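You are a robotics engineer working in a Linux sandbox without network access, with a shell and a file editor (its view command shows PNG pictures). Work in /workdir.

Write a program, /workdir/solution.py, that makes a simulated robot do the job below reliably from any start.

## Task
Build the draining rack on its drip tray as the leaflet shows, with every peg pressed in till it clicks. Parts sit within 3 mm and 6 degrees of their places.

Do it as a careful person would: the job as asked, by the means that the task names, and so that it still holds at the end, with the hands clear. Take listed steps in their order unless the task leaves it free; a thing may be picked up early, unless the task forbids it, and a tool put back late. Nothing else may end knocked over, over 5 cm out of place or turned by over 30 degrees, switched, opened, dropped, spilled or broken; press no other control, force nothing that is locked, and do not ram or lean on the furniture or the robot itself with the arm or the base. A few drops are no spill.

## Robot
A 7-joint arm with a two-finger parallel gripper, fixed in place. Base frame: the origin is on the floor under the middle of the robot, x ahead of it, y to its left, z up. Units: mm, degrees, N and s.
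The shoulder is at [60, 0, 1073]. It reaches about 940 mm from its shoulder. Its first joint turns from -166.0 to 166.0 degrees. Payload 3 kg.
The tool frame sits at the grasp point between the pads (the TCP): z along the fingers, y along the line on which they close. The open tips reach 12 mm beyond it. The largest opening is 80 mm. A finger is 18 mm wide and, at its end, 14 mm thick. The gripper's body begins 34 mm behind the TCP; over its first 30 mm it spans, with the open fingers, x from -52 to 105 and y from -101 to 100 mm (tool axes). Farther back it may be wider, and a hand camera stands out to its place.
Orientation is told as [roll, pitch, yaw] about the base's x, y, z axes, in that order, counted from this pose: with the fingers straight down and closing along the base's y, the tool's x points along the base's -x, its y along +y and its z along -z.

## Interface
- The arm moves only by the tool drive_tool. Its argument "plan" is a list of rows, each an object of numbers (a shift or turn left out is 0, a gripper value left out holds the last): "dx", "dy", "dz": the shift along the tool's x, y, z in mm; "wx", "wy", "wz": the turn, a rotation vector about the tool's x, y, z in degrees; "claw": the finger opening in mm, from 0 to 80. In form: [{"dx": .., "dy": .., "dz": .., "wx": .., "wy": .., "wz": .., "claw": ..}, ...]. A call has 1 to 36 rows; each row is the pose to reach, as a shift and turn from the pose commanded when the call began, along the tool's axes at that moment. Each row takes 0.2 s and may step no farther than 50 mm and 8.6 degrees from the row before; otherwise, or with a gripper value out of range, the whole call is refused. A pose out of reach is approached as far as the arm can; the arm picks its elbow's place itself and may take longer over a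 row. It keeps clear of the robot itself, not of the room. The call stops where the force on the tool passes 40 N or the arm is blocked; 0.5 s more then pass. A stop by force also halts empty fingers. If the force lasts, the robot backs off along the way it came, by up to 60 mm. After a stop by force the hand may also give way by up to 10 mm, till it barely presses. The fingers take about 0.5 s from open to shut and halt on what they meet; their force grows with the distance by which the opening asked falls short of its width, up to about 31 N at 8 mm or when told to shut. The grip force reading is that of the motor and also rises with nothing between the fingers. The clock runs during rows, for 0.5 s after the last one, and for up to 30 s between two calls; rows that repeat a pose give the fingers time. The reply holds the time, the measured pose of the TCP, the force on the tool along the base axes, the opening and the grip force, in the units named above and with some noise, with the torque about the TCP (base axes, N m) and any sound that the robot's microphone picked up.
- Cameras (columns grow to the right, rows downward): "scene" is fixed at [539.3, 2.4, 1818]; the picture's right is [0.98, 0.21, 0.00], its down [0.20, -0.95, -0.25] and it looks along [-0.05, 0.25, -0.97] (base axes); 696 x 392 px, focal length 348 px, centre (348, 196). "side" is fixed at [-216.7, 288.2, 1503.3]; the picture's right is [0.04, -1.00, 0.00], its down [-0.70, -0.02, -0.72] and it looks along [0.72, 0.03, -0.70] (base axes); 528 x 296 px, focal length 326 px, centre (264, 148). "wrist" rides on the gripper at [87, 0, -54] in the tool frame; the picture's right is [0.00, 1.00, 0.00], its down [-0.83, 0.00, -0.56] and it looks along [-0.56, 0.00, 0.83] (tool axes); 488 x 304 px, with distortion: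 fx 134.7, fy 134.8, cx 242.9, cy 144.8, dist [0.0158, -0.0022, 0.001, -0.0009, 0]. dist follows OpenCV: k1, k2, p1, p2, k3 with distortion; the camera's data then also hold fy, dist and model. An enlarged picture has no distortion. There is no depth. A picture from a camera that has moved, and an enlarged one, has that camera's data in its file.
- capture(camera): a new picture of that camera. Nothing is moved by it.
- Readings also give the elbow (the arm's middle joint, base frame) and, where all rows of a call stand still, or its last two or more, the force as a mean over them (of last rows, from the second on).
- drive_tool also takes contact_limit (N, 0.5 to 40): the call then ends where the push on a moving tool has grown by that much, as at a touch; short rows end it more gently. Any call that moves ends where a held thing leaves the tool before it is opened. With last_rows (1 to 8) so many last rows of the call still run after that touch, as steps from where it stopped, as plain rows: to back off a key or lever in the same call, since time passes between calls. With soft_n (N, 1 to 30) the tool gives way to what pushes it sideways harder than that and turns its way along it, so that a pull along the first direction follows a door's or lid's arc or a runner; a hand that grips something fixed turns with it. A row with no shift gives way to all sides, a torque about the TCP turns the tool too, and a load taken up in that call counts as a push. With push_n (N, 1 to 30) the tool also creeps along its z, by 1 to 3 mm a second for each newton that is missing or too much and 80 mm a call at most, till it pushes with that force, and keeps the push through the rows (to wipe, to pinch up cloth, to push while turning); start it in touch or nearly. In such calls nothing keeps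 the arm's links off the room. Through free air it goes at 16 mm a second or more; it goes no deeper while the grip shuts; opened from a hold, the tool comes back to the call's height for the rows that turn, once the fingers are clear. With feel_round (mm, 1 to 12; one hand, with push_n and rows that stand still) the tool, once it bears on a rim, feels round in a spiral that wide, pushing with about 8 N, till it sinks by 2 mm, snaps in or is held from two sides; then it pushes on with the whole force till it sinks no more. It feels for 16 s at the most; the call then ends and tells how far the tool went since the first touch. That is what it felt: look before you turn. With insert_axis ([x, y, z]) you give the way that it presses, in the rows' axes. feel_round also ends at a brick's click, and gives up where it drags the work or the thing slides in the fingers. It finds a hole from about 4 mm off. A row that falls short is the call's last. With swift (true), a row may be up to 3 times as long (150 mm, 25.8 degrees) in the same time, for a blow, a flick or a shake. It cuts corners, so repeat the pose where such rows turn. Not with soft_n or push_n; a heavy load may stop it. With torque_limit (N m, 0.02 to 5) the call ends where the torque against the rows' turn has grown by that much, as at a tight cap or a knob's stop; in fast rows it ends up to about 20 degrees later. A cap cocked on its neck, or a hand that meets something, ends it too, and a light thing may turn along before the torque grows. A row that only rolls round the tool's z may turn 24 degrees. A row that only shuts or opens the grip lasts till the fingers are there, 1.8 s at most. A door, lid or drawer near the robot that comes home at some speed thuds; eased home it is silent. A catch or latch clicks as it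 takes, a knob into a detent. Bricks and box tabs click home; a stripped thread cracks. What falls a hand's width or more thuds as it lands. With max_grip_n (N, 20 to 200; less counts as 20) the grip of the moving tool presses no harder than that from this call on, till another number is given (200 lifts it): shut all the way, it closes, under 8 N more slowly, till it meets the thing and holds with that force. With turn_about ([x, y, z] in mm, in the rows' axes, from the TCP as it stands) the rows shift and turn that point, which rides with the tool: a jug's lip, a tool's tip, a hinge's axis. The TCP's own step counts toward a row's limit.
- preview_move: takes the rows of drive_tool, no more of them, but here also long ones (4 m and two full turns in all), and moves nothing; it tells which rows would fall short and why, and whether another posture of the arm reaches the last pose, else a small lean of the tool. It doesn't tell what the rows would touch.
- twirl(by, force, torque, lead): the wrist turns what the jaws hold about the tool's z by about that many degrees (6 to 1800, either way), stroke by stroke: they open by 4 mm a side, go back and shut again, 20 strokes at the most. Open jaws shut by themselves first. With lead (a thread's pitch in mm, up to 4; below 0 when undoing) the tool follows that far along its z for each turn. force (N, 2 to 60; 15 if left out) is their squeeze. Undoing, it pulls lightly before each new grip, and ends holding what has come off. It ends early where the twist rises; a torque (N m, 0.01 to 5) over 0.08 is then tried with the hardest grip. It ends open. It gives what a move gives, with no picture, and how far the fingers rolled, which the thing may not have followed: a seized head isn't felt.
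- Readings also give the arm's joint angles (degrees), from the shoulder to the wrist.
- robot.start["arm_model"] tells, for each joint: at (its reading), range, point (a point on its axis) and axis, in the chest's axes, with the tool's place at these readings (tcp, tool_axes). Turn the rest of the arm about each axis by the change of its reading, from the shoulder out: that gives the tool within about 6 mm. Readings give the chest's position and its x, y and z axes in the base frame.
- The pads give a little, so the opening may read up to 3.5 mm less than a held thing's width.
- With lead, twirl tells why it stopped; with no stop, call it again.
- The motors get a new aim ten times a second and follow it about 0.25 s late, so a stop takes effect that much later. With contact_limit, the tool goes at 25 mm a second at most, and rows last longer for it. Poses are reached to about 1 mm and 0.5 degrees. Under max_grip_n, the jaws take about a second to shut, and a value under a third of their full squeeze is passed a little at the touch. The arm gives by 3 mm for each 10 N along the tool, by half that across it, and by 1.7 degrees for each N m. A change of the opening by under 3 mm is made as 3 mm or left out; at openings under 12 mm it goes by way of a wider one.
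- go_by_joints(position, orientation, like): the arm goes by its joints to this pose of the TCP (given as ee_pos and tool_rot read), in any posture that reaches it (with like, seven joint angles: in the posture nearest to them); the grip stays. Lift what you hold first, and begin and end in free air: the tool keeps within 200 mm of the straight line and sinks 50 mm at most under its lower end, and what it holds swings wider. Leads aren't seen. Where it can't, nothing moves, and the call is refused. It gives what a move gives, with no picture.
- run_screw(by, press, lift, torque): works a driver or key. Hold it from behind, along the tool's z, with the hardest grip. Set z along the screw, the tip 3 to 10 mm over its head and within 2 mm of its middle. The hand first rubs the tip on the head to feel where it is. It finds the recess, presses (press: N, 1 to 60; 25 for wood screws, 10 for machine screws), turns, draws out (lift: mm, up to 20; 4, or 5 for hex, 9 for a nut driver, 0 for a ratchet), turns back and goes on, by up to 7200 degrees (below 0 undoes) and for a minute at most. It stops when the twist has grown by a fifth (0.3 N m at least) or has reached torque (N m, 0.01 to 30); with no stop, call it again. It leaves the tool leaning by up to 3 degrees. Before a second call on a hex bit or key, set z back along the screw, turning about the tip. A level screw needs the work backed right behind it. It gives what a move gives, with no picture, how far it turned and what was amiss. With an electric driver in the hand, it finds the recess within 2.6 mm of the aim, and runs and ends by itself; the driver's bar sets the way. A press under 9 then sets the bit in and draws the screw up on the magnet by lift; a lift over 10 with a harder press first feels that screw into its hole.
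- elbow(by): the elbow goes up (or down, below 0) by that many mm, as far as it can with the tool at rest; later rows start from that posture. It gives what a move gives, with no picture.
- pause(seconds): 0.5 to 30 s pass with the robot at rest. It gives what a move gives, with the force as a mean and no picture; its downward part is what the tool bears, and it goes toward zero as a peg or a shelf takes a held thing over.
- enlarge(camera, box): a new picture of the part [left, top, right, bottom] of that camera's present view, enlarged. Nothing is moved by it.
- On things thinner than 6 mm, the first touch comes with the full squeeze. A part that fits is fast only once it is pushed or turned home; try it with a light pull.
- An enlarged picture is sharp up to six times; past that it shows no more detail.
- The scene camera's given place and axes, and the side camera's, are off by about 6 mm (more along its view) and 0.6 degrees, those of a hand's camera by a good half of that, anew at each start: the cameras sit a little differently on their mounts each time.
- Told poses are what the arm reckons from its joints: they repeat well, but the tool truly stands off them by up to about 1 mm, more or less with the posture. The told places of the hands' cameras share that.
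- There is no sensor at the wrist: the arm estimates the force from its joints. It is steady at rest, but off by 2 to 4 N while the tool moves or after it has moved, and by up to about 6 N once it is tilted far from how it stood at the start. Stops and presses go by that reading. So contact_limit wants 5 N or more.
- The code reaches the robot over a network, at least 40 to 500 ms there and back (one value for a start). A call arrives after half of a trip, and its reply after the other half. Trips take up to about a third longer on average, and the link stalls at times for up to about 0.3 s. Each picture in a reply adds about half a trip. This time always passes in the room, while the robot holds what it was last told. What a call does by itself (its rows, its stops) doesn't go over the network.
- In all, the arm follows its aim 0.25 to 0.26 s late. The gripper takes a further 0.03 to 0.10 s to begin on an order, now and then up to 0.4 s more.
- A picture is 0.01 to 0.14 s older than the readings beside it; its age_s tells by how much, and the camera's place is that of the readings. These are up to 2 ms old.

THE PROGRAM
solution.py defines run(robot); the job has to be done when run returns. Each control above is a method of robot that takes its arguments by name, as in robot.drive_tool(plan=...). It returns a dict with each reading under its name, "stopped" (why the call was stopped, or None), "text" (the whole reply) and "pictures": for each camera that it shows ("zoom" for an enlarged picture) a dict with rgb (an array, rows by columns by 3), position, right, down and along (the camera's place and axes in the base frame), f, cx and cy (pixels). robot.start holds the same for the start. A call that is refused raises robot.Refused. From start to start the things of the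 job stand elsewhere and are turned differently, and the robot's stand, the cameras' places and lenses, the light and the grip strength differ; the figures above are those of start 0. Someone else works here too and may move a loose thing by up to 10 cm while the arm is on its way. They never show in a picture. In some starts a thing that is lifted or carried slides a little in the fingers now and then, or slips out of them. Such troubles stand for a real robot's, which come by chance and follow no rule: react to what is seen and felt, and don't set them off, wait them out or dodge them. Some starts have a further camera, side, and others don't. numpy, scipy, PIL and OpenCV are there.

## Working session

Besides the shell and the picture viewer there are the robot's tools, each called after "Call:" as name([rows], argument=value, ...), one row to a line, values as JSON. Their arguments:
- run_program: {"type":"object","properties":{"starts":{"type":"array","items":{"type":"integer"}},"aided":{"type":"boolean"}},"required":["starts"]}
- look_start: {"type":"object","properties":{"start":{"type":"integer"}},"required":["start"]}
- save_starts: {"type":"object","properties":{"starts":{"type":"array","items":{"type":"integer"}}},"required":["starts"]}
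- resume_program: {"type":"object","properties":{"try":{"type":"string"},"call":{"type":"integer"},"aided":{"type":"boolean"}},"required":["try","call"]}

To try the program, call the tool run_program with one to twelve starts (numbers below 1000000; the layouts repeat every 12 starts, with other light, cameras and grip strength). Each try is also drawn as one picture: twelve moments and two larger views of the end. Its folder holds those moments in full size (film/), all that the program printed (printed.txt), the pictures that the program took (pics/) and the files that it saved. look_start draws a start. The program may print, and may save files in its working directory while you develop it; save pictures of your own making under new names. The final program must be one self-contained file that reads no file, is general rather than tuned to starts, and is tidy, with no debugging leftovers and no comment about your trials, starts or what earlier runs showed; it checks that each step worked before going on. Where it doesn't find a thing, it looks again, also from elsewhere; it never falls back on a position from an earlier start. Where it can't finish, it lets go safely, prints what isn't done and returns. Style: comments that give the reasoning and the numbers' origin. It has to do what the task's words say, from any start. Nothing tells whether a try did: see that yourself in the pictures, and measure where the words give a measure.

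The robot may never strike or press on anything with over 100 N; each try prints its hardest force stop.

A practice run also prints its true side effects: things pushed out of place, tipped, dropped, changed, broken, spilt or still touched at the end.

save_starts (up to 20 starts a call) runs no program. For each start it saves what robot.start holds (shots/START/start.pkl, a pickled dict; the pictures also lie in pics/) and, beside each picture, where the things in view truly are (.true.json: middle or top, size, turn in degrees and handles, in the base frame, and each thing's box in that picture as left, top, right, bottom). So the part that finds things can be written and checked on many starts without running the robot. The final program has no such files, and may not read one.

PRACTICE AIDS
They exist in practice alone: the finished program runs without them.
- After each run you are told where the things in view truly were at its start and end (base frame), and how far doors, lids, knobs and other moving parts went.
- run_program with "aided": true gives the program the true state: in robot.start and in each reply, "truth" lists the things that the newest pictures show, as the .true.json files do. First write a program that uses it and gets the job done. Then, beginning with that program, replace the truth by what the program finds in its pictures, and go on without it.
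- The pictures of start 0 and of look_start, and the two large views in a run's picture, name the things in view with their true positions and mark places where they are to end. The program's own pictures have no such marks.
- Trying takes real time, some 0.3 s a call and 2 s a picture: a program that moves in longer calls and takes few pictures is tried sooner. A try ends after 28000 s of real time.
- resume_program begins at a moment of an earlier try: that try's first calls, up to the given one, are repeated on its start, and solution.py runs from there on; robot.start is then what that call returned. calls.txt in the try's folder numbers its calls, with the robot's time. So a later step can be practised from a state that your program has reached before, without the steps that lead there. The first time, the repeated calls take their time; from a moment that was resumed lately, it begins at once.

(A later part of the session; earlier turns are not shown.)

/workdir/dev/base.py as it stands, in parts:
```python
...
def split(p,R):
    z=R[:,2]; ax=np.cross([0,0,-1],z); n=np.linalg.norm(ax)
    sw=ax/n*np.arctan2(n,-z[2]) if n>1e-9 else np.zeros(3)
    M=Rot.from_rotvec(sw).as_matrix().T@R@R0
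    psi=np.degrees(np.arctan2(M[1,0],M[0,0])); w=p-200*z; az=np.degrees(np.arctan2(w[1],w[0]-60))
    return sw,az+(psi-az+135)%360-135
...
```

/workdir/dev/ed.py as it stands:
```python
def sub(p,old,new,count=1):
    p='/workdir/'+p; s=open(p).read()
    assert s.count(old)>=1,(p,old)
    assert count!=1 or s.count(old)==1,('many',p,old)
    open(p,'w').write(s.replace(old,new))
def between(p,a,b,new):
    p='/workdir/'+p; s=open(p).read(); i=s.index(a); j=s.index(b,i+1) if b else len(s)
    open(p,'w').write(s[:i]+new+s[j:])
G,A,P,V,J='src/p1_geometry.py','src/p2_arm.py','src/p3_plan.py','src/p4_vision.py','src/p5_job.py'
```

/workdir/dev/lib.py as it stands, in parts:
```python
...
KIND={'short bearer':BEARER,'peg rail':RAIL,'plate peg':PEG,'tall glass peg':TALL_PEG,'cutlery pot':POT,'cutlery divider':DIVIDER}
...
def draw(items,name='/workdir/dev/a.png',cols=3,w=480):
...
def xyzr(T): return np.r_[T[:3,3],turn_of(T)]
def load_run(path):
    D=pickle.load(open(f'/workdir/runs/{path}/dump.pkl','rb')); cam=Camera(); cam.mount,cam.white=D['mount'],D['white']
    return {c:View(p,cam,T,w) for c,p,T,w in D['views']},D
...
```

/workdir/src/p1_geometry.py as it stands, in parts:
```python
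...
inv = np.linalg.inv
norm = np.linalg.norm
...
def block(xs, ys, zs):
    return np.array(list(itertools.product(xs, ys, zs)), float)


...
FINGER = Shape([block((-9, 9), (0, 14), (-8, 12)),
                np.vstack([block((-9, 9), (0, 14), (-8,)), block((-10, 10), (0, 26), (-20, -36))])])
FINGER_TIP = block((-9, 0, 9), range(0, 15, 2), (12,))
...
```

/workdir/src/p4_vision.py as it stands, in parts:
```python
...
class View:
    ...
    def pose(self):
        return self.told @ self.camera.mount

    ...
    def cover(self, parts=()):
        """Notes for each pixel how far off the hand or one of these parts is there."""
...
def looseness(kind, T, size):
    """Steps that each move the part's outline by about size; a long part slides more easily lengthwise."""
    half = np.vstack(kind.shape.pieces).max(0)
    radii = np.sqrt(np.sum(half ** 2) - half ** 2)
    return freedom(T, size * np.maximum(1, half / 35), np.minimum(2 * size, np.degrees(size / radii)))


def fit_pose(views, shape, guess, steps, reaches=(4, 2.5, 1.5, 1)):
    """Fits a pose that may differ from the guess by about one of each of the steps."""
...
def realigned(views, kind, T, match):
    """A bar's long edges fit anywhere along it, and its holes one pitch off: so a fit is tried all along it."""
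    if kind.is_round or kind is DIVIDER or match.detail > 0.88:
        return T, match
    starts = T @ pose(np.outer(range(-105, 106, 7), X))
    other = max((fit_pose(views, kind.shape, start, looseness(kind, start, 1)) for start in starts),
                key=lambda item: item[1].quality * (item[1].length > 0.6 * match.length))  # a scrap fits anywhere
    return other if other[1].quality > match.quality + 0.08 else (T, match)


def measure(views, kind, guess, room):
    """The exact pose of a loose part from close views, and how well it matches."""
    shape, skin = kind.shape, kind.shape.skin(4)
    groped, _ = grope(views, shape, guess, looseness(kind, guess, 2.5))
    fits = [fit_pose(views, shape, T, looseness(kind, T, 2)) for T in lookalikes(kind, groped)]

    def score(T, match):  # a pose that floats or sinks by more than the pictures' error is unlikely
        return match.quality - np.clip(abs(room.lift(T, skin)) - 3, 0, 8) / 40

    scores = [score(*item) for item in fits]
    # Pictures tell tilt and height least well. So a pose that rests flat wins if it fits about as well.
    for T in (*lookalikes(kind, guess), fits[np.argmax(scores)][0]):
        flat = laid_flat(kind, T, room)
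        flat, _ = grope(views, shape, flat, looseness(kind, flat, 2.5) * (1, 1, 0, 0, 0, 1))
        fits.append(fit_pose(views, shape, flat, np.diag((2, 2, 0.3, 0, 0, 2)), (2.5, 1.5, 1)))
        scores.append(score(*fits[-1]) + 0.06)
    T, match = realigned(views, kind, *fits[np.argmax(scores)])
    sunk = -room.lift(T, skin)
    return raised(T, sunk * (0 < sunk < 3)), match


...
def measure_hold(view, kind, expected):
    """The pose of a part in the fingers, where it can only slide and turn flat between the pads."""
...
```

Call:
run_program(starts=[9600,9601,9602,9603,9604,9617,9606,9607,9608,9609,9610,9611], aided=true)

```text
start 9600: the program ran to its end; ended at 774 s after 637 calls; force stops 0; side effects: none; picture: runs/041_start9600/film.png
truly, at the start (base frame, mm): short bearer middle [463.0, 209.0, 758.0], turned -41.0 degrees; short bearer middle [412.0, 467.0, 758.0], turned -129.0 degrees; peg rail middle [332.0, 516.0, 758.0], turned 45.0 degrees; peg rail middle [227.0, 596.0, 740.0], turned 45.0 degrees; cutlery pot middle [573.0, 44.0, 790.0], turned 45.0 degrees; cutlery divider middle [855.0, -1.0, 799.0], turned -140.0 degrees; plate peg middle [643.0, 49.0, 785.0], turned -45.0 degrees; plate peg middle [682.0, 88.0, 785.0], turned -45.0 degrees; plate peg middle [721.0, 127.0, 785.0], turned -45.0 degrees; plate peg middle [760.0, 166.0, 785.0], turned -45.0 degrees; plate peg middle [679.0, 14.0, 785.0], turned -45.0 degrees; plate peg middle [718.0, 53.0, 785.0], turned -45.0 degrees; plate peg middle [757.0, 92.0, 785.0], turned -45.0 degrees; plate peg middle [796.0, 131.0, 785.0], turned -45.0 degrees; tall glass peg middle [799.0, 205.0, 810.0], turned -45.0 degrees; tall glass peg middle [834.0, 170.0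, 810.0], turned -45.0 degrees
truly, at the end (base frame, mm): short bearer middle [599.0, 271.0, 765.0], turned 45.0 degrees; short bearer middle [469.0, 402.0, 765.0], turned -135.0 degrees; peg rail middle [564.0, 367.0, 777.0], turned -45.0 degrees; peg rail middle [504.0, 307.0, 777.0], turned -45.0 degrees; cutlery pot middle [688.0, 246.0, 797.0], turned 55.0 degrees; cutlery divider middle [687.0, 246.0, 810.0], turned -136.0 degrees; plate peg middle [519.0, 412.0, 815.0], turned -3.0 degrees; plate peg middle [578.0, 352.0, 815.0], turned 53.0 degrees; plate peg middle [460.0, 351.0, 815.0], turned -11.0 degrees; plate peg middle [518.0, 292.0, 815.0], turned 60.0 degrees; plate peg middle [549.0, 382.0, 815.0], turned -91.0 degrees; plate peg middle [608.0, 322.0, 815.0], turned -77.0 degrees; plate peg middle [489.0, 322.0, 815.0], turned 7.0 degrees; plate peg middle [548.0, 262.0, 815.0], turned -70.0 degrees; tall glass peg middle [601.0, 192.0, 818.0], turned -30.0 degrees; tall glass peg middle [636.0, 158.0, 817.0], turned -57.0 degrees
rail: it slipped out of the fingers
divider: it slipped out of the fingers
The rack is built, and every peg has clicked.

start 9601: the program ran to its end; ended at 780 s after 619 calls; force stops 0; side effects: none; picture: runs/041_start9601/film.png
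truly, at the start (base frame, mm): short bearer middle [325.0, 566.0, 758.0], turned 45.0 degrees; short bearer middle [286.0, 605.0, 758.0], turned 45.0 degrees; peg rail middle [262.0, 658.0, 758.0], turned 45.0 degrees; peg rail middle [145.0, 665.0, 758.0], turned -107.0 degrees; cutlery pot middle [873.0, 253.0, 790.0], turned 102.0 degrees; cutlery divider middle [711.0, 166.0, 799.0], turned 122.0 degrees; plate peg middle [573.0, 191.0, 785.0], turned -45.0 degrees; plate peg middle [612.0, 230.0, 785.0], turned -45.0 degrees; plate peg middle [651.0, 269.0, 785.0], turned -45.0 degrees; plate peg middle [689.0, 308.0, 785.0], turned -45.0 degrees; plate peg middle [608.0, 156.0, 785.0], turned -45.0 degrees; plate peg middle [647.0, 194.0, 785.0], turned -45.0 degrees; plate peg middle [686.0, 233.0, 785.0], turned -45.0 degrees; plate peg middle [725.0, 272.0, 785.0], turned -45.0 degrees; tall glass peg middle [728.0, 346.0, 810.0], turned -45.0 degrees; tall glass peg middle [764.0, 311.0, 810.0], turned -45.0 degrees
truly, at the end (base frame, mm): short bearer middle [528.0, 413.0, 765.0], turned 45.0 degrees; short bearer middle [398.0, 543.0, 765.0], turned 45.0 degrees; peg rail middle [493.0, 508.0, 777.0], turned 135.0 degrees; peg rail middle [433.0, 448.0, 777.0], turned -45.0 degrees; cutlery pot middle [618.0, 387.0, 797.0], turned 100.0 degrees; cutlery divider middle [617.0, 386.0, 810.0], turned 135.0 degrees; plate peg middle [449.0, 553.0, 815.0], turned 12.0 degrees; plate peg middle [508.0, 493.0, 815.0], turned 38.0 degrees; plate peg middle [389.0, 492.0, 815.0], turned 6.0 degrees; plate peg middle [448.0, 433.0, 815.0], turned 33.0 degrees; plate peg middle [478.0, 523.0, 815.0], turned 29.0 degrees; plate peg middle [538.0, 464.0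, 815.0], turned 11.0 degrees; plate peg middle [419.0, 463.0, 815.0], turned -19.0 degrees; plate peg middle [478.0, 403.0, 815.0], turned -6.0 degrees; tall glass peg middle [531.0, 333.0, 817.0], turned -27.0 degrees; tall glass peg middle [565.0, 299.0, 817.0], turned -71.0 degrees
rail: it is not seen in its place
The rack is built, and every peg has clicked.

start 9602: the program ran to its end; ended at 745 s after 560 calls; force stops 0; side effects: none; picture: runs/041_start9602/film.png
truly, at the start (base frame, mm): short bearer middle [396.0, 566.0, 758.0], turned 45.0 degrees; short bearer middle [357.0, 605.0, 758.0], turned 45.0 degrees; peg rail middle [332.0, 658.0, 758.0], turned 45.0 degrees; peg rail middle [233.0, 692.0, 758.0], turned -113.0 degrees; cutlery pot middle [938.0, 231.0, 790.0], turned 151.0 degrees; cutlery divider middle [797.0, 64.0, 799.0], turned -60.0 degrees; plate peg middle [643.0, 191.0, 785.0], turned -45.0 degrees; plate peg middle [682.0, 230.0, 785.0], turned -45.0 degrees; plate peg middle [721.0, 269.0, 785.0], turned -45.0 degrees; plate peg middle [760.0, 308.0, 785.0], turned -45.0 degrees; plate peg middle [679.0, 156.0, 785.0], turned -45.0 degrees; plate peg middle [718.0, 194.0, 785.0], turned -45.0 degrees; plate peg middle [757.0, 233.0, 785.0], turned -45.0 degrees; plate peg middle [796.0, 272.0, 785.0], turned -45.0 degrees; tall glass peg middle [799.0, 346.0, 810.0], turned -45.0 degrees; tall glass peg middle [834.0, 311.0, 810.0], turned -45.0 degrees
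truly, at the end (base frame, mm): short bearer middle [468.0, 542.0, 765.0], turned 45.0 degrees; short bearer middle [598.0, 412.0, 765.0], turned 45.0 degrees; peg rail middle [563.0, 507.0, 777.0], turned 135.0 degrees; peg rail middle [503.0, 447.0, 777.0], turned -45.0 degrees; cutlery pot middle [688.0, 387.0, 797.0], turned -148.0 degrees; cutlery divider middle [687.0, 387.0, 810.0], turned -45.0 degrees; plate peg middle [519.0, 552.0, 815.0], turned -2.0 degrees; plate peg middle [578.0, 492.0, 815.0], turned 9.0 degrees; plate peg middle [459.0, 491.0, 815.0], turned -6.0 degrees; plate peg middle [518.0, 432.0, 815.0], turned 35.0 degrees; plate peg middle [548.0, 522.0, 815.0], turned 45.0 degrees; plate peg middle [608.0, 463.0, 815.0], turned -62.0 degrees; plate peg middle [489.0, 462.0, 815.0], turned 14.0 degrees; plate peg middle [548.0, 402.0, 815.0], turned -64.0 degrees; tall glass peg middle [601.0, 333.0, 817.0], turned -24.0 degrees; tall glass peg middle [635.0, 299.0, 817.0], turned -69.0 degrees
The rack is built, and every peg has clicked.

start 9603: the program ran to its end; ended at 676 s after 583 calls; force stops 0; side effects: none; picture: runs/041_start9603/film.png
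truly, at the start (base frame, mm): short bearer middle [396.0, 566.0, 758.0], turned 45.0 degrees; short bearer middle [357.0, 605.0, 758.0], turned 45.0 degrees; peg rail middle [322.0, 702.0, 758.0], turned 30.0 degrees; peg rail middle [358.0, 450.0, 758.0], turned 133.0 degrees; cutlery pot middle [568.0, 213.0, 790.0], turned -15.0 degrees; cutlery divider middle [783.0, 176.0, 799.0], turned -87.0 degrees; plate peg middle [643.0, 191.0, 785.0], turned -45.0 degrees; plate peg middle [682.0, 230.0, 785.0], turned -45.0 degrees; plate peg middle [721.0, 269.0, 785.0], turned -45.0 degrees; plate peg middle [760.0, 308.0, 785.0], turned -45.0 degrees; plate peg middle [679.0, 156.0, 785.0], turned -45.0 degrees; plate peg middle [718.0, 194.0, 785.0], turned -45.0 degrees; plate peg middle [757.0, 233.0, 785.0], turned -45.0 degrees; plate peg middle [796.0, 272.0, 785.0], turned -45.0 degrees; tall glass peg middle [799.0, 346.0, 810.0], turned -45.0 degrees; tall glass peg middle [834.0, 311.0, 810.0], turned -45.0 degrees
truly, at the end (base frame, mm): short bearer middle [599.0, 413.0, 765.0], turned 45.0 degrees; short bearer middle [469.0, 543.0, 765.0], turned 45.0 degrees; peg rail middle [504.0, 448.0, 777.0], turned 135.0 degrees; peg rail middle [563.0, 508.0, 777.0], turned 135.0 degrees; cutlery pot middle [688.0, 387.0, 797.0], turned -22.0 degrees; cutlery divider middle [687.0, 387.0, 810.0], turned -45.0 degrees; plate peg middle [519.0, 552.0, 815.0], turned 58.0 degrees; plate peg middle [578.0, 493.0, 815.0], turned 117.0 degrees; plate peg middle [460.0, 493.0, 815.0], turned 7.0 degrees; plate peg middle [519.0, 433.0, 815.0], turned 35.0 degrees; plate peg middle [549.0, 523.0, 815.0], turned 46.0 degrees; plate peg middle [608.0, 463.0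, 815.0], turned 13.0 degrees; plate peg middle [490.0, 463.0, 815.0], turned 41.0 degrees; plate peg middle [549.0, 404.0, 815.0], turned -4.0 degrees; tall glass peg middle [601.0, 333.0, 817.0], turned -25.0 degrees; tall glass peg middle [636.0, 299.0, 817.0], turned -68.0 degrees
The rack is built, and every peg has clicked.

start 9604: the program ran to its end; ended at 834 s after 583 calls; force stops 0; side effects: none; picture: runs/041_start9604/film.png
truly, at the start (base frame, mm): short bearer middle [356.0, 687.0, 758.0], turned 50.0 degrees; short bearer middle [359.0, 470.0, 758.0], turned 42.0 degrees; peg rail middle [368.0, 552.0, 758.0], turned 45.0 degrees; peg rail middle [329.0, 590.0, 758.0], turned 45.0 degrees; cutlery pot middle [947.0, 103.0, 790.0], turned 141.0 degrees; cutlery divider middle [863.0, 75.0, 799.0], turned -102.0 degrees; plate peg middle [679.0, 85.0, 785.0], turned -45.0 degrees; plate peg middle [718.0, 124.0, 785.0], turned -45.0 degrees; plate peg middle [757.0, 163.0, 785.0], turned -45.0 degrees; plate peg middle [796.0, 202.0, 785.0], turned -45.0 degrees; plate peg middle [714.0, 49.0, 785.0], turned -45.0 degrees; plate peg middle [753.0, 88.0, 785.0], turned -45.0 degrees; plate peg middle [792.0, 127.0, 785.0], turned -45.0 degrees; plate peg middle [831.0, 166.0, 785.0], turned -45.0 degrees; tall glass peg middle [834.0, 240.0, 810.0], turned -45.0 degrees; tall glass peg middle [870.0, 205.0, 810.0], turned -45.0 degrees
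truly, at the end (base frame, mm): short bearer middle [504.0, 437.0, 765.0], turned 45.0 degrees; short bearer middle [634.0, 307.0, 765.0], turned 45.0 degrees; peg rail middle [599.0, 402.0, 777.0], turned -45.0 degrees; peg rail middle [540.0, 342.0, 777.0], turned -45.0 degrees; cutlery pot middle [724.0, 281.0, 797.0], turned -153.0 degrees; cutlery divider middle [723.0, 280.0, 810.0], turned -45.0 degrees; plate peg middle [555.0, 447.0, 815.0], turned -2.0 degrees; plate peg middle [614.0, 387.0, 815.0], turned 20.0 degrees; plate peg middle [495.0, 387.0, 815.0], turned -12.0 degrees; plate peg middle [554.0, 327.0, 815.0], turned 60.0 degrees; plate peg middle [585.0, 417.0, 815.0], turned -108.0 degrees; plate peg middle [644.0, 357.0, 815.0], turned -81.0 degrees; plate peg middle [525.0, 357.0, 815.0], turned 20.0 degrees; plate peg middle [584.0, 298.0, 816.0], turned -149.0 degrees; tall glass peg middle [637.0, 227.0, 817.0], turned -48.0 degrees; tall glass peg middle [671.0, 193.0, 817.0], turned -59.0 degrees
pot: it slipped out of the fingers
The rack is built, and every peg has clicked.

start 9617: the program ran to its end; ended at 1112 s after 741 calls; force stops 0; side effects: none; picture: runs/041_start9617/film.png
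truly, at the start (base frame, mm): short bearer middle [342.0, 250.0, 758.0], turned 143.0 degrees; short bearer middle [251.0, 499.0, 758.0], turned 45.0 degrees; peg rail middle [197.0, 520.0, 758.0], turned 46.0 degrees; peg rail middle [122.0, 624.0, 743.0], turned -136.0 degrees; cutlery pot middle [827.0, 90.0, 790.0], turned -90.0 degrees; cutlery divider middle [801.0, -51.0, 749.0], turned -147.0 degrees; plate peg middle [537.0, 85.0, 785.0], turned -45.0 degrees; plate peg middle [576.0, 124.0, 785.0], turned -45.0 degrees; plate peg middle [615.0, 163.0, 785.0], turned -45.0 degrees; plate peg middle [654.0, 202.0, 785.0], turned -45.0 degrees; plate peg middle [573.0, 49.0, 785.0], turned -45.0 degrees; plate peg middle [612.0, 88.0, 785.0], turned -45.0 degrees; plate peg middle [651.0, 127.0, 785.0], turned -45.0 degrees; plate peg middle [689.0, 166.0, 785.0], turned -45.0 degrees; tall glass peg middle [693.0, 240.0, 810.0], turned -45.0 degrees; tall glass peg middle [728.0, 205.0, 810.0], turned -45.0 degrees
truly, at the end (base frame, mm): short bearer middle [364.0, 436.0, 765.0], turned -135.0 degrees; short bearer middle [494.0, 306.0, 765.0], turned 45.0 degrees; peg rail middle [459.0, 401.0, 777.0], turned 135.0 degrees; peg rail middle [400.0, 341.0, 777.0], turned -45.0 degrees; cutlery pot middle [582.0, 280.0, 797.0], turned -112.0 degrees; cutlery divider middle [581.0, 279.0, 810.0], turned 45.0 degrees; plate peg middle [414.0, 446.0, 815.0], turned 21.0 degrees; plate peg middle [474.0, 386.0, 815.0], turned 17.0 degrees; plate peg middle [355.0, 386.0, 815.0], turned -61.0 degrees; plate peg middle [414.0, 327.0, 816.0], turned -47.0 degrees; plate peg middle [444.0, 416.0, 815.0], turned 11.0 degrees; plate peg middle [503.0, 356.0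, 815.0], turned -68.0 degrees; plate peg middle [385.0, 356.0, 815.0], turned -87.0 degrees; plate peg middle [444.0, 297.0, 815.0], turned -30.0 degrees; tall glass peg middle [495.0, 227.0, 817.0], turned -18.0 degrees; tall glass peg middle [530.0, 192.0, 817.0], turned -121.0 degrees
rail: it is no longer where it was
pot: it slipped out of the fingers
pot: it slipped out of the fingers
divider: it slipped out of the fingers
The rack is built, and every peg has clicked.

start 9606: the program ran to its end; ended at 666 s after 572 calls; force stops 0; side effects: none; picture: runs/041_start9606/film.png
truly, at the start (base frame, mm): short bearer middle [391.0, 323.0, 758.0], turned -39.0 degrees; short bearer middle [357.0, 534.0, 758.0], turned 45.0 degrees; peg rail middle [332.0, 587.0, 758.0], turned 45.0 degrees; peg rail middle [262.0, 619.0, 758.0], turned 65.0 degrees; cutlery pot middle [921.0, 120.0, 790.0], turned -43.0 degrees; cutlery divider middle [739.0, -28.0, 799.0], turned 57.0 degrees; plate peg middle [643.0, 120.0, 785.0], turned -45.0 degrees; plate peg middle [682.0, 159.0, 785.0], turned -45.0 degrees; plate peg middle [721.0, 198.0, 785.0], turned -45.0 degrees; plate peg middle [760.0, 237.0, 785.0], turned -45.0 degrees; plate peg middle [679.0, 85.0, 785.0], turned -45.0 degrees; plate peg middle [718.0, 124.0, 785.0], turned -45.0 degrees; plate peg middle [757.0, 163.0, 785.0], turned -45.0 degrees; plate peg middle [796.0, 202.0, 785.0], turned -45.0 degrees; tall glass peg middle [799.0, 276.0, 810.0], turned -45.0 degrees; tall glass peg middle [834.0, 240.0, 810.0], turned -45.0 degrees
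truly, at the end (base frame, mm): short bearer middle [600.0, 342.0, 765.0], turned 45.0 degrees; short bearer middle [469.0, 472.0, 765.0], turned 45.0 degrees; peg rail middle [565.0, 437.0, 777.0], turned -45.0 degrees; peg rail middle [504.0, 377.0, 777.0], turned -45.0 degrees; cutlery pot middle [689.0, 316.0, 797.0], turned 9.0 degrees; cutlery divider middle [688.0, 316.0, 810.0], turned 45.0 degrees; plate peg middle [520.0, 481.0, 815.0], turned -11.0 degrees; plate peg middle [579.0, 422.0, 815.0], turned -89.0 degrees; plate peg middle [460.0, 422.0, 815.0], turned -17.0 degrees; plate peg middle [519.0, 362.0, 815.0], turned 73.0 degrees; plate peg middle [550.0, 452.0, 815.0], turned -69.0 degrees; plate peg middle [609.0, 392.0, 815.0], turned -55.0 degrees; plate peg middle [489.0, 392.0, 815.0], turned 32.0 degrees; plate peg middle [549.0, 333.0, 815.0], turned -165.0 degrees; tall glass peg middle [602.0, 262.0, 817.0], turned -19.0 degrees; tall glass peg middle [636.0, 228.0, 817.0], turned -62.0 degrees
The rack is built, and every peg has clicked.

start 9607: the program ran to its end; ended at 851 s after 594 calls; force stops 0; side effects: none; picture: runs/041_start9607/film.png
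truly, at the start (base frame, mm): short bearer middle [351.0, 293.0, 758.0], turned 140.0 degrees; short bearer middle [244.0, 518.0, 758.0], turned -129.0 degrees; peg rail middle [234.0, 581.0, 758.0], turned 45.0 degrees; peg rail middle [169.0, 673.0, 752.0], turned -145.0 degrees; cutlery pot middle [827.0, 116.0, 790.0], turned -165.0 degrees; cutlery divider middle [666.0, 13.0, 799.0], turned 83.0 degrees; plate peg middle [573.0, 120.0, 785.0], turned -45.0 degrees; plate peg middle [612.0, 159.0, 785.0], turned -45.0 degrees; plate peg middle [651.0, 198.0, 785.0], turned -45.0 degrees; plate peg middle [689.0, 237.0, 785.0], turned -45.0 degrees; plate peg middle [608.0, 85.0, 785.0], turned -45.0 degrees; plate peg middle [647.0, 124.0, 785.0], turned -45.0 degrees; plate peg middle [686.0, 163.0, 785.0], turned -45.0 degrees; plate peg middle [725.0, 202.0, 785.0], turned -45.0 degrees; tall glass peg middle [728.0, 276.0, 810.0], turned -45.0 degrees; tall glass peg middle [764.0, 240.0, 810.0], turned -45.0 degrees
truly, at the end (base frame, mm): short bearer middle [529.0, 342.0, 765.0], turned -135.0 degrees; short bearer middle [399.0, 472.0, 765.0], turned -135.0 degrees; peg rail middle [494.0, 436.0, 777.0], turned 135.0 degrees; peg rail middle [435.0, 377.0, 777.0], turned -45.0 degrees; cutlery pot middle [617.0, 316.0, 797.0], turned -158.0 degrees; cutlery divider middle [617.0, 315.0, 810.0], turned 135.0 degrees; plate peg middle [450.0, 481.0, 815.0], turned -13.0 degrees; plate peg middle [509.0, 421.0, 815.0], turned 14.0 degrees; plate peg middle [391.0, 422.0, 815.0], turned -19.0 degrees; plate peg middle [450.0, 362.0, 815.0], turned -49.0 degrees; plate peg middle [480.0, 451.0, 815.0], turned -41.0 degrees; plate peg middle [539.0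, 392.0, 815.0], turned -102.0 degrees; plate peg middle [420.0, 392.0, 815.0], turned -75.0 degrees; plate peg middle [480.0, 332.0, 815.0], turned -31.0 degrees; tall glass peg middle [531.0, 261.0, 817.0], turned -20.0 degrees; tall glass peg middle [565.0, 227.0, 817.0], turned -64.0 degrees
bearer: it is no longer where it was
The rack is built, and every peg has clicked.

start 9608: the program ran to its end; ended at 865 s after 605 calls; force stops 0; side effects: none; picture: runs/041_start9608/film.png
truly, at the start (base frame, mm): short bearer middle [431.0, 530.0, 758.0], turned 45.0 degrees; short bearer middle [456.0, 308.0, 758.0], turned -32.0 degrees; peg rail middle [368.0, 622.0, 758.0], turned 45.0 degrees; peg rail middle [277.0, 614.0, 758.0], turned -136.0 degrees; cutlery pot middle [853.0, 163.0, 790.0], turned -14.0 degrees; cutlery divider middle [768.0, 75.0, 799.0], turned 116.0 degrees; plate peg middle [679.0, 156.0, 785.0], turned -45.0 degrees; plate peg middle [718.0, 194.0, 785.0], turned -45.0 degrees; plate peg middle [757.0, 233.0, 785.0], turned -45.0 degrees; plate peg middle [796.0, 272.0, 785.0], turned -45.0 degrees; plate peg middle [714.0, 120.0, 785.0], turned -45.0 degrees; plate peg middle [753.0, 159.0, 785.0], turned -45.0 degrees; plate peg middle [792.0, 198.0, 785.0], turned -45.0 degrees; plate peg middle [831.0, 237.0, 785.0], turned -45.0 degrees; tall glass peg middle [834.0, 311.0, 810.0], turned -45.0 degrees; tall glass peg middle [870.0, 276.0, 810.0], turned -45.0 degrees
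truly, at the end (base frame, mm): short bearer middle [504.0, 506.0, 765.0], turned 45.0 degrees; short bearer middle [635.0, 376.0, 765.0], turned 45.0 degrees; peg rail middle [599.0, 471.0, 777.0], turned -45.0 degrees; peg rail middle [539.0, 412.0, 777.0], turned 135.0 degrees; cutlery pot middle [723.0, 352.0, 797.0], turned -11.0 degrees; cutlery divider middle [723.0, 351.0, 810.0], turned 135.0 degrees; plate peg middle [555.0, 515.0, 815.0], turned -14.0 degrees; plate peg middle [614.0, 456.0, 815.0], turned -45.0 degrees; plate peg middle [495.0, 456.0, 815.0], turned -30.0 degrees; plate peg middle [554.0, 397.0, 815.0], turned 40.0 degrees; plate peg middle [584.0, 486.0, 815.0], turned -41.0 degrees; plate peg middle [644.0, 426.0, 815.0], turned -29.0 degrees; plate peg middle [524.0, 427.0, 815.0], turned -60.0 degrees; plate peg middle [584.0, 367.0, 815.0], turned -47.0 degrees; tall glass peg middle [636.0, 297.0, 817.0], turned -20.0 degrees; tall glass peg middle [671.0, 263.0, 817.0], turned -4.0 degrees
rail: it is no longer where it was
rail: it is no longer where it was
rail: it slipped out of the fingers
The rack is built, and every peg has clicked.

start 9609: the program ran to its end; ended at 1536 s after 1103 calls; force stops 0; side effects: none; picture: runs/041_start9609/film.png
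truly, at the start (base frame, mm): short bearer middle [395.0, 313.0, 758.0], turned -42.0 degrees; short bearer middle [237.0, 558.0, 758.0], turned 51.0 degrees; peg rail middle [368.0, 552.0, 758.0], turned 45.0 degrees; peg rail middle [329.0, 590.0, 758.0], turned 45.0 degrees; cutlery pot middle [932.0, 62.0, 790.0], turned 120.0 degrees; cutlery divider middle [738.0, -1.0, 799.0], turned -154.0 degrees; plate peg middle [679.0, 85.0, 785.0], turned -45.0 degrees; plate peg middle [718.0, 124.0, 785.0], turned -45.0 degrees; plate peg middle [757.0, 163.0, 785.0], turned -45.0 degrees; plate peg middle [796.0, 202.0, 785.0], turned -45.0 degrees; plate peg middle [714.0, 49.0, 785.0], turned -45.0 degrees; plate peg middle [753.0, 88.0, 785.0], turned -45.0 degrees; plate peg middle [792.0, 127.0, 785.0], turned -45.0 degrees; plate peg middle [831.0, 166.0, 785.0], turned -45.0 degrees; tall glass peg middle [834.0, 240.0, 810.0], turned -45.0 degrees; tall glass peg middle [870.0, 205.0, 810.0], turned -45.0 degrees
truly, at the end (base frame, mm): short bearer middle [628.0, 299.0, 765.0], turned 44.0 degrees; short bearer middle [500.0, 431.0, 765.0], turned 44.0 degrees; peg rail middle [594.0, 395.0, 777.0], turned 134.0 degrees; peg rail middle [534.0, 336.0, 777.0], turned -46.0 degrees; cutlery pot middle [717.0, 273.0, 797.0], turned 174.0 degrees; cutlery divider middle [716.0, 273.0, 810.0], turned -135.0 degrees; plate peg middle [577.0, 291.0, 815.0], turned 19.0 degrees; plate peg middle [580.0, 410.0, 815.0], turned -40.0 degrees; plate peg middle [638.0, 350.0, 815.0], turned -58.0 degrees; plate peg middle [519.0, 351.0, 815.0], turned 59.0 degrees; plate peg middle [551.0, 440.0, 815.0], turned -80.0 degrees; plate peg middle [609.0, 380.0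, 815.0], turned -96.0 degrees; plate peg middle [490.0, 382.0, 815.0], turned -40.0 degrees; plate peg middle [548.0, 321.0, 815.0], turned -180.0 degrees; tall glass peg middle [630.0, 220.0, 817.0], turned -49.0 degrees; tall glass peg middle [663.0, 185.0, 817.0], turned -60.0 degrees
plate peg: it did not click
rail: it slipped out of the fingers
rail: the fingers did not close on it as they should
rail: the fingers did not close on it as they should
rail: the fingers did not close on it as they should
rail: the fingers did not close on it as they should
plate peg: it met no catch, so it is upside down
plate peg: it slipped out of the fingers
The rack is built, and every peg has clicked.

start 9610: the program ran to its end; ended at 854 s after 662 calls; force stops 0; side effects: none; picture: runs/041_start9610/film.png
truly, at the start (base frame, mm): short bearer middle [361.0, 389.0, 758.0], turned 45.0 degrees; short bearer middle [322.0, 428.0, 758.0], turned 45.0 degrees; peg rail middle [297.0, 481.0, 758.0], turned 45.0 degrees; peg rail middle [258.0, 520.0, 758.0], turned 45.0 degrees; cutlery pot middle [817.0, -59.0, 790.0], turned 60.0 degrees; cutlery divider middle [665.0, -93.0, 799.0], turned -89.0 degrees; plate peg middle [608.0, 14.0, 785.0], turned -45.0 degrees; plate peg middle [647.0, 53.0, 785.0], turned -45.0 degrees; plate peg middle [686.0, 92.0, 785.0], turned -45.0 degrees; plate peg middle [725.0, 131.0, 785.0], turned -45.0 degrees; plate peg middle [643.0, -21.0, 785.0], turned -45.0 degrees; plate peg middle [682.0, 18.0, 785.0], turned -45.0 degrees; plate peg middle [721.0, 57.0, 785.0], turned -45.0 degrees; plate peg middle [760.0, 95.0, 785.0], turned -45.0 degrees; tall glass peg middle [764.0, 170.0, 810.0], turned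 -45.0 degrees; tall glass peg middle [799.0, 134.0, 810.0], turned -45.0 degrees
truly, at the end (base frame, mm): short bearer middle [564.0, 236.0, 765.0], turned 45.0 degrees; short bearer middle [434.0, 366.0, 765.0], turned 45.0 degrees; peg rail middle [528.0, 332.0, 777.0], turned -45.0 degrees; peg rail middle [468.0, 272.0, 777.0], turned -45.0 degrees; cutlery pot middle [653.0, 210.0, 797.0], turned 79.0 degrees; cutlery divider middle [652.0, 210.0, 810.0], turned -45.0 degrees; plate peg middle [484.0, 376.0, 815.0], turned -1.0 degrees; plate peg middle [543.0, 317.0, 815.0], turned 25.0 degrees; plate peg middle [424.0, 317.0, 816.0], turned -67.0 degrees; plate peg middle [483.0, 257.0, 816.0], turned 49.0 degrees; plate peg middle [513.0, 347.0, 815.0], turned 136.0 degrees; plate peg middle [573.0, 287.0, 815.0], turned -76.0 degrees; plate peg middle [454.0, 287.0, 815.0], turned 25.0 degrees; plate peg middle [513.0, 227.0, 815.0], turned -67.0 degrees; tall glass peg middle [566.0, 156.0, 817.0], turned -43.0 degrees; tall glass peg middle [600.0, 122.0, 817.0], turned -55.0 degrees
bearer: it slipped out of the fingers
The rack is built, and every peg has clicked.

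start 9611: the program ran to its end; ended at 985 s after 656 calls; force stops 0; side effects: none; picture: runs/041_start9611/film.png
truly, at the start (base frame, mm): short bearer middle [327.0, 269.0, 758.0], turned -56.0 degrees; short bearer middle [295.0, 409.0, 758.0], turned -133.0 degrees; peg rail middle [297.0, 481.0, 758.0], turned 45.0 degrees; peg rail middle [190.0, 537.0, 756.0], turned 77.0 degrees; cutlery pot middle [702.0, -122.0, 790.0], turned 165.0 degrees; cutlery divider middle [769.0, -30.0, 799.0], turned -18.0 degrees; plate peg middle [608.0, 14.0, 785.0], turned -45.0 degrees; plate peg middle [647.0, 53.0, 785.0], turned -45.0 degrees; plate peg middle [686.0, 92.0, 785.0], turned -45.0 degrees; plate peg middle [725.0, 131.0, 785.0], turned -45.0 degrees; plate peg middle [643.0, -21.0, 785.0], turned -45.0 degrees; plate peg middle [682.0, 18.0, 785.0], turned -45.0 degrees; plate peg middle [721.0, 57.0, 785.0], turned -45.0 degrees; plate peg middle [760.0, 95.0, 785.0], turned -45.0 degrees; tall glass peg middle [764.0, 170.0, 810.0], turned -45.0 degrees; tall glass peg middle [799.0, 134.0, 810.0], turned -45.0 degrees
truly, at the end (base frame, mm): short bearer middle [563.0, 235.0, 765.0], turned -135.0 degrees; short bearer middle [434.0, 365.0, 765.0], turned -135.0 degrees; peg rail middle [528.0, 330.0, 777.0], turned -45.0 degrees; peg rail middle [468.0, 270.0, 777.0], turned 135.0 degrees; cutlery pot middle [652.0, 210.0, 797.0], turned -169.0 degrees; cutlery divider middle [651.0, 209.0, 810.0], turned 44.0 degrees; plate peg middle [484.0, 375.0, 815.0], turned -1.0 degrees; plate peg middle [543.0, 315.0, 815.0], turned 26.0 degrees; plate peg middle [424.0, 315.0, 815.0], turned -67.0 degrees; plate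 peg middle [483.0, 255.0, 815.0], turned 32.0 degrees; plate peg middle [513.0, 345.0, 815.0], turned 30.0 degrees; plate peg middle [572.0, 285.0, 816.0], turned 43.0 degrees; plate peg middle [454.0, 285.0, 815.0], turned 39.0 degrees; plate peg middle [513.0, 225.0, 816.0], turned -7.0 degrees; tall glass peg middle [565.0, 155.0, 817.0], turned -44.0 degrees; tall glass peg middle [599.0, 121.0, 817.0], turned -55.0 degrees
bearer: it slipped out of the fingers
bearer: it is no longer where it was
rail: it is not seen in its place
The rack is built, and every peg has clicked.
```

```bash
cd /workdir; n=$(grep -n "did not click" runs/041_start9609/log.txt | head -1 | cut -d: -f1); sed -n "$((n-16)),$((n+3))p" runs/041_start9609/log.txt | cut -c1-185; tail -n +$((n+4)) runs/041_start9609/log.txt | grep -E "BRING|TROUBLE|OBST|SHOVE|END\?" | cut -c1-110 | head -32
```

```text
160   251 BRING plate peg seat 4
162   254   SQUARE [ 35.  26. -24. 109.  14.  48.  -4.] [ 13.  24.   0. 109.   0.  47.   5.] None
165   258   see plate peg True [ 280.1 -125.5   33. ] up[0.0, 0.0, 1.0] s0.83 d0.78 n253 c0.63 ERR[-0.9  0.1 -0.3] tilt 0/0 v019_platepeg
166   258 PLAN plate peg lean 10>10 grip [-0. -0. 12.] open 36 FINAL [-63.1  43.4  63. ] up[0.0, 0.0, 1.0]
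177   276   CARRY True [91, 91, 90, 99, 101, 101, 101, 105, 105, 105, 105, 105, 84, 105, 105, 105, 114]
178   276   hold d [-0.1  0.1 -0.4] [-0.  0.  0.] s0.86 d0.77 fits1 n 52 w 11.1 ERR[ 0.9  1.5 16.9] tilt 0/3 EXP[ 1.   1.4 16.4] tilt 0/3 v020_hold
191   288        [] z 816.7 F [-6.2, -2.8, 9.0] w 11.1 []
192   289        [] z 816.4 F [-5.6, -3.4, 12.7] w 11.1 []
193   290        [] z 816.0 F [-5.6, -2.6, 15.2] w 11.1 []
194   291        [] z 815.2 F [-5.0, -3.1, 18.6] w 11.1 []
195   292        [] z 813.7 F [-2.4, -0.9, 18.2] w 11.1 []
196   293        [] z 812.3 F [-4.5, -2.4, 21.4] w 11.1 []
197   294        [] z 811.2 F [-2.6, -1.9, 23.4] w 11.1 []
198   295        [] z 810.7 F [-5.0, -3.2, 27.2] w 11.1 []
199   296   hold d [0.  0.1 0.1] [-0. -0.  0.] s0.34 d0.43 fits1 n 52 w 11.1 ERR[10.8 11.7 10.9] tilt 0/32 EXP[10.8 11.6 11. ] tilt 0/32 v021_hold
200   296        [] z 810.4 F [-1.3, 0.6, 14.2] w 11.1 []
202   301 TROUBLE ('it did not click',) [-62.9  39.4  81.7] up[-0.17, -0.0, -0.99] [31.1, 35.5, 10.9, 109.0, -12.4, 26.8, 5.2] ['0.38']
207   307   TRAY [-0.  0.  0.] ['0.93'] v022_tray
211   312   see rail True [-0.9 42.8 27.5] up[-0.0, -0.29, 0.96] s0.96 d0.96 n2144 c0.74 ERR[-1.3  0.6 -0.8] tilt 17/17 v023_rail
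213   315   SQUARE [ 21.  40.  22.  80. -16.  63. -51.] [ 37.  38.   1.  80.  -1.  62. -59.] None
220   325 BRING rail seat 2
258   373 BRING plate peg seat 4
289   417   END? 0.76 v035_end
293   421   END? -0.45 v036_end
294   421 OBSTACLES [('rail', '[  0.1 -41.3  25. ] up'), ('rail', '[ 0.4 43.3 25. ] up[-0'), ('bearer', '[-92.
294   421 BRING rail aside
317   473 BRING rail aside
343   509 BRING bearer aside
368   541 BRING plate peg aside
394   575 BRING bearer seat 1
424   613 BRING rail seat 2
443   637 TROUBLE ('it slipped out of the fingers',) [ 71.6 -73.9  57.3] up[-0.0, -0.0, -1.0] [30.7, 29.0, -2.
476   688 TROUBLE ('the fingers did not close on it as they should',) [ 134.4 -112.6   13.4] up[-0.0, 0.0, -1.
489   711 TROUBLE ('the fingers did not close on it as they should',) [  50.5 -113.    13.9] up[-0.0, 0.0, -1.
502   734 TROUBLE ('the fingers did not close on it as they should',) [ 134.7 -115.9   14. ] up[-0.0, 0.0, -1.
515   757 TROUBLE ('the fingers did not close on it as they should',) [  50.2 -116.9   14.3] up[-0.0, -0.01, -
564   842 BRING rail seat 3
598   887 BRING plate peg seat 4
630   930 BRING plate peg seat 5
661   969 BRING plate peg seat 6
694  1010 BRING plate peg seat 7
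726  1048 BRING plate peg seat 8
757  1086 BRING plate peg seat 9
788  1126 BRING plate peg seat 10
820  1169 BRING plate peg seat 11
870  1234 TROUBLE ('it met no catch, so it is upside down',) [ 64.3 -39.6  74.4] up[-0.01, 0.0, -1.0] [19.7, 2
905  1289 TROUBLE ('it slipped out of the fingers',) [-228.6  -57.8   60.7] up[0.29, -0.44, -0.85] [59.1, 34.8
954  1353 BRING pot seat 12
985  1394 BRING divider seat 13
1012  1431 BRING tall peg seat 14
1044  1468 BRING tall peg seat 15
```

```bash
cd /workdir; for s in 9601 9611; do n=$(grep -n "not seen" runs/041_start$s/log.txt | head -1 | cut -d: -f1); sed -n "$((n-12)),$((n+3))p" runs/041_start$s/log.txt | grep -v SQUARE | cut -c1-185; echo; done
```

```text
132   201 BRING rail seat 3
137   207   see rail True [-357.8  -91.     6.1] up[-0.0, -0.0, 1.0] s0.92 d0.93 n1017 c0.72 ERR[ 1.   0.6 -1.1] tilt 0/0 v016_rail
138   207 PLAN rail lean 0>0 grip [ 0. -0.  3.] open 44 FINAL [ -0.  -42.5  25. ] up[0.0, 0.0, 1.0]
149   224   CARRY True [39, 39, 39, 39, 39, 39, 47, 54, 57, 57, 57, 57, 57, 57, 57, 69]
150   224   hold d [44.3 -0.9  0.1] [ 0.  -0.1  0. ] s0.99 d0.96 fits32 n 449 w 19.7 ERR[ 31.  -30.3  -1.4] tilt 0/0 EXP[-0.9  0.6 -1.2] tilt 0/0 v017_hold
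152   226        ['contact_limit'] z 784.9 F [-0.7, -0.1, 0.8] w 19.7 ['TOUCH']
154   229        [] z 784.5 F [-1.2, -0.2, 7.8] w 19.7 []
155   230        [] z 782.0 F [0.1, -0.7, 8.3] w 19.7 []
163   241   see rail True [ -0.1 -42.6  22.1] up[-0.12, 0.01, 0.99] s0.80 d0.65 n1891 c0.69 ERR[ 29.6 -29.7  -6.1] tilt 7/7 v018_rail
167   246   see rail True [  0.4 -42.2  22.2] up[-0.13, 0.01, 0.99] s0.75 d0.59 n1334 c0.61 ERR[ 30.1 -29.8  -6.1] tilt 7/7 v019_rail
171   252   see rail True [ -0.6 -42.4  22.5] up[-0.12, 0.01, 0.99] s0.86 d0.69 n1379 c0.69 ERR[ 29.3 -29.3  -5.7] tilt 7/7 v020_rail
171   252 TROUBLE ('it is not seen in its place',) [  4.8 -97.8 201.6] up[-0.0, 0.0, -1.0] [65.0, 5.9, -15.0, 130.5, 2.2, 43.7, 58.5] ['0.86']
175   256   TRAY [0. 0. 0.] ['0.93'] v021_tray
179   260   see bearer True [91.3  0.3 13. ] up[0.0, -0.0, 1.0] s0.89 d0.82 n900 c0.67 ERR[ 0.5  0.1 -1.2] tilt 0/0 v022_bearer
183   264   see bearer True [-92.5  -0.5  13. ] up[0.0, 0.0, 1.0] s0.88 d0.82 n759 c0.69 ERR[ 0.8  0.3 -1.2] tilt 0/0 v023_bearer

179   295 PLAN rail lean 6>0 grip [-0.  0.  3.] open 44 FINAL [  0.  -42.5  25. ] up[0.0, 0.0, 1.0]
186   306        ['contact_limit'] z 758.0 F [0.1, 0.9, -2.4] w 43.5 ['TOUCH']
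192   320   CARRY True [46, 50, 49, 48, 48, 47, 46, 45, 44, 48, 72, 72, 72, 72, 72, 72, 72, 72, 72, 72, 72, 72]
193   320   hold d [44.3  1.  -1.6] [0.  0.6 0.2] s1.00 d1.00 fits32 n 417 w 19.8 ERR[-29.9  30.6  -0.8] tilt 0/1 EXP[ 0.7 -1.4 -2.1] tilt 0/1 v021_hold
195   322        ['contact_limit'] z 785.3 F [-1.2, 0.4, -1.0] w 19.8 ['TOUCH']
197   325        [] z 784.4 F [-3.5, -0.4, 8.2] w 19.8 []
198   327        ['push_n', 'feel_round', 'insert_axis'] z 780.2 F [2.3, 0.9, 0.8] w 19.8 ['the tool went since the first touch: [-2.3, -1.2, -4.0]', 'stopped in row 5: it sank and bear
206   351   TRAY [-0.2 -0.9 -0. ] ['0.93'] v022_tray
210   356   see rail False [ -1.5 -43.6  27.5] up[0.02, 0.08, 1.0] s0.53 d0.50 n1895 c0.45 ERR[-29.8  31.2  -0.3] tilt 5/7 v023_rail
214   362   see rail True [  0.1 -43.9  21.9] up[0.12, 0.01, 0.99] s0.78 d0.65 n1468 c0.68 ERR[-29.   29.8  -5.9] tilt 7/7 v024_rail
218   369   see rail False [  1.  -44.2  25.8] up[0.04, -0.07, 1.0] s0.57 d0.58 n1278 c0.48 ERR[-28.6  29.   -2. ] tilt 5/7 v025_rail
218   369 TROUBLE ('it is not seen in its place',) [  4.9 -97.1 202.3] up[0.0, -0.0, -1.0] [34.0, -8.3, -2.5, 147.5, -0.4, 40.9, 58.3] ['0.57']
222   375   TRAY [0. 0. 0.] ['0.94'] v026_tray
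226   380   see bearer True [91.9 -0.4 13. ] up[0.0, -0.0, 1.0] s0.82 d0.78 n757 c0.68 ERR[ 0.5  0.2 -0.8] tilt 0/0 v027_bearer
230   385   see bearer True [-92.3   0.1  13. ] up[0.0, -0.0, 1.0] s0.90 d0.87 n732 c0.68 ERR[ 0.2  0.4 -0.8] tilt 0/0 v028_bearer
```

```bash
cd /workdir/dev; cat > t_h4.py <<'E'
from lib import *
KN={k.name:k for k in KIND.values()}
items=[]
for run,call in (('041_start9609',178),('041_start9601',150),('041_start9611',193)):
    V,D=load_run(run); r=[r for r in D['rec'] if r['what']=='hold' and r['calls'][0]==call][0]; v=V[call]; v.cover([]); k=KN[r['kind']]
    T0=r['guess']; T,m=measure_hold(v,k,T0); print(xyzr(inv(T0)@T),m.support,m.detail,m.length)
    c=min((np.array(t['centre']) for t in r['truth']),key=lambda c:norm(c-T0[:3,3])); Tt=T0.copy(); Tt[:3,3]=c
    T1,m=fit_pose([v],k.shape,Tt,looseness(k,T0,1)); print('  true',xyzr(inv(T0)@T1),m.support,m.detail,m.length)
    items+=[(v,[(k.shape,T1)],'true'),(v,[(k.shape,T)],'found')]
draw(items,cols=2,w=488)
E
python3 t_h4.py
```

```text
[-0.13 -0.    0.44 -0.01  0.04  0.  ] 0.8558684 0.7652355302034282 52
  true [ -0.18  -1.89 -16.9    0.08  -0.02   0.02] 0.85824186 0.7623220124747784 96
[44.32  0.91 -0.11  0.01  0.12 -0.02] 0.99166685 0.9598909956071047 449
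  true [ 2.34  0.86  0.12 -0.26  0.21 -0.01] 0.9880233 0.9739762816451225 278
[-44.31   0.99   1.59  -0.03   0.65  -0.21] 0.99925613 0.9992095349953435 417
  true [-2.31  0.79  1.28 -0.2   0.52 -0.22] 0.98264414 0.9811273721636437 430
```

View /workdir/dev/a.png

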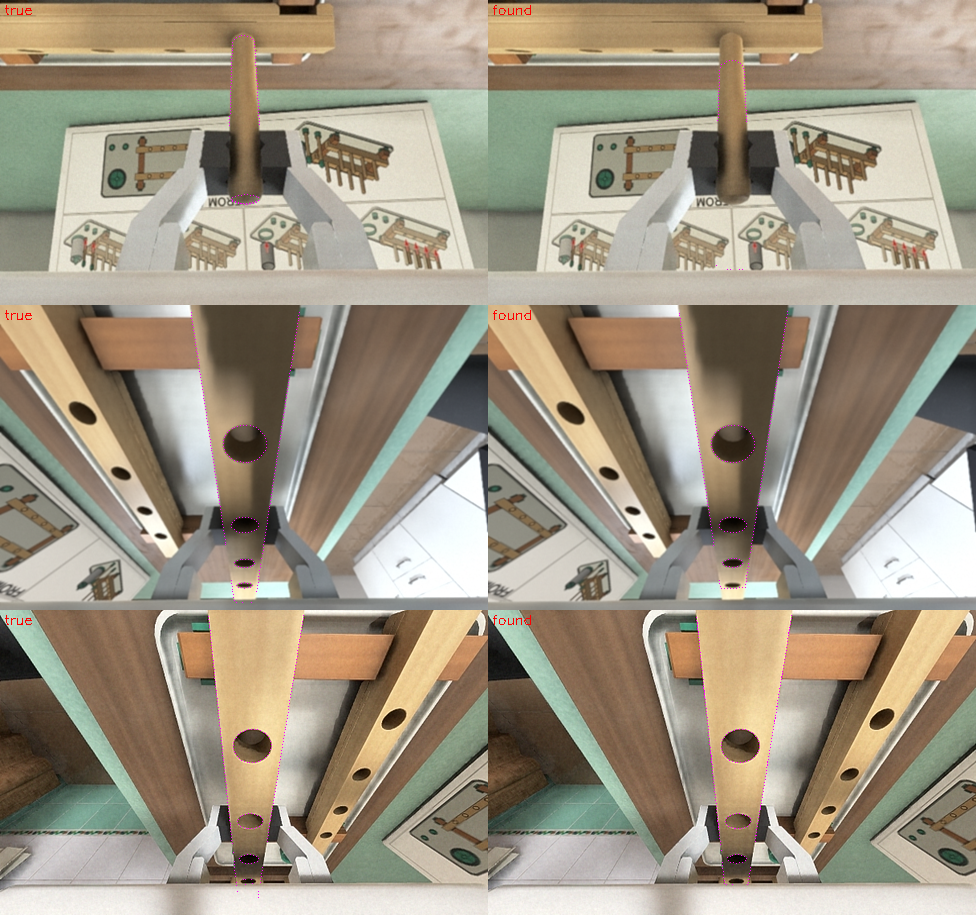

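```bash
cd /workdir/dev; cat > t_h5.py <<'E'
from lib import *
import os
KN={k.name:k for k in KIND.values()}
tot=0; errs=[]
for pre in sys.argv[1:]:
  for p in sorted(glob.glob(f'/workdir/runs/{pre}*/dump.pkl')):
    run=p.split('/')[3]; V,D=load_run(run)
    for r in D['rec']:
        if r['what']!='hold' or not r['truth']: continue
        v=V[r['calls'][0]]; v.cover([]); k=KN[r['kind']]; T0=r['guess']
        c=min((np.array(t['centre']) for t in r['truth']),key=lambda c:norm(c-T0[:3,3]))
        T,m=measure_hold(v,k,T0); e,e0=norm(T[:3,3]-c),norm(T0[:3,3]-c); errs.append((e,e0)); v.likeness={}; v.depths=None
        if e>3.5: print(run,r['calls'][0],k.name,'err %.0f exp %.0f s%.2f d%.2f n%d'%(e,e0,m.support,m.detail,m.length))
errs=np.array(errs); print(len(errs),'median',np.median(errs,0),'slid',(errs[:,1]>4).sum())
E
python3 - <<'E'
from ed import *
sub(G,"np.vstack([block((-9, 9), (0, 14), (-8,)), block((-10, 10), (0, 26), (-20, -36))])","np.vstack([block((-9, 9), (7, 14), (-8,)), block((-10, 10), (7, 26), (-20, -36))])")
between(V,'''    starts = T @ pose(np.outer(range(-105, 106, 7), X))''','''def measure(views''','''    fits = [fit_pose(views, kind.shape, start, looseness(kind, start, 1))
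            for start in T @ pose(np.outer(range(-105, 106, 7), X))]
    # A scrap of outline fits anywhere; and of two fits that are about as good, the nearer is the likelier.
    scores = [fitted.quality * (fitted.length > 0.6 * match.length) - norm((other - T)[:3, 3]) / 800
              for other, fitted in fits]
    return fits[np.argmax(scores)] if max(scores) > match.quality + 0.06 else (T, match)


''')
E
(python3 t_h5.py 041 > h1.txt 2>&1 &) ; python3 t_h5.py 039 040 > h2.txt 2>&1; sleep 5; cat h1.txt h2.txt
```

```text
041_start9609 178 plate peg err 4 exp 17 s0.83 d0.80 n99
041_start9609 199 plate peg err 19 exp 19 s0.43 d0.49 n106
041_start9609 876 plate peg err 6 exp 6 s0.77 d0.74 n119
041_start9617 616 divider err 17 exp 3 s0.73 d0.70 n67
221 median [1.37 1.13] slid 4
039_start8400 78 bearer err 87 exp 87 s0.87 d0.76 n173
039_start8404 106 bearer err 4 exp 2 s0.84 d0.79 n424
249 median [1.35 1.17] slid 12
```

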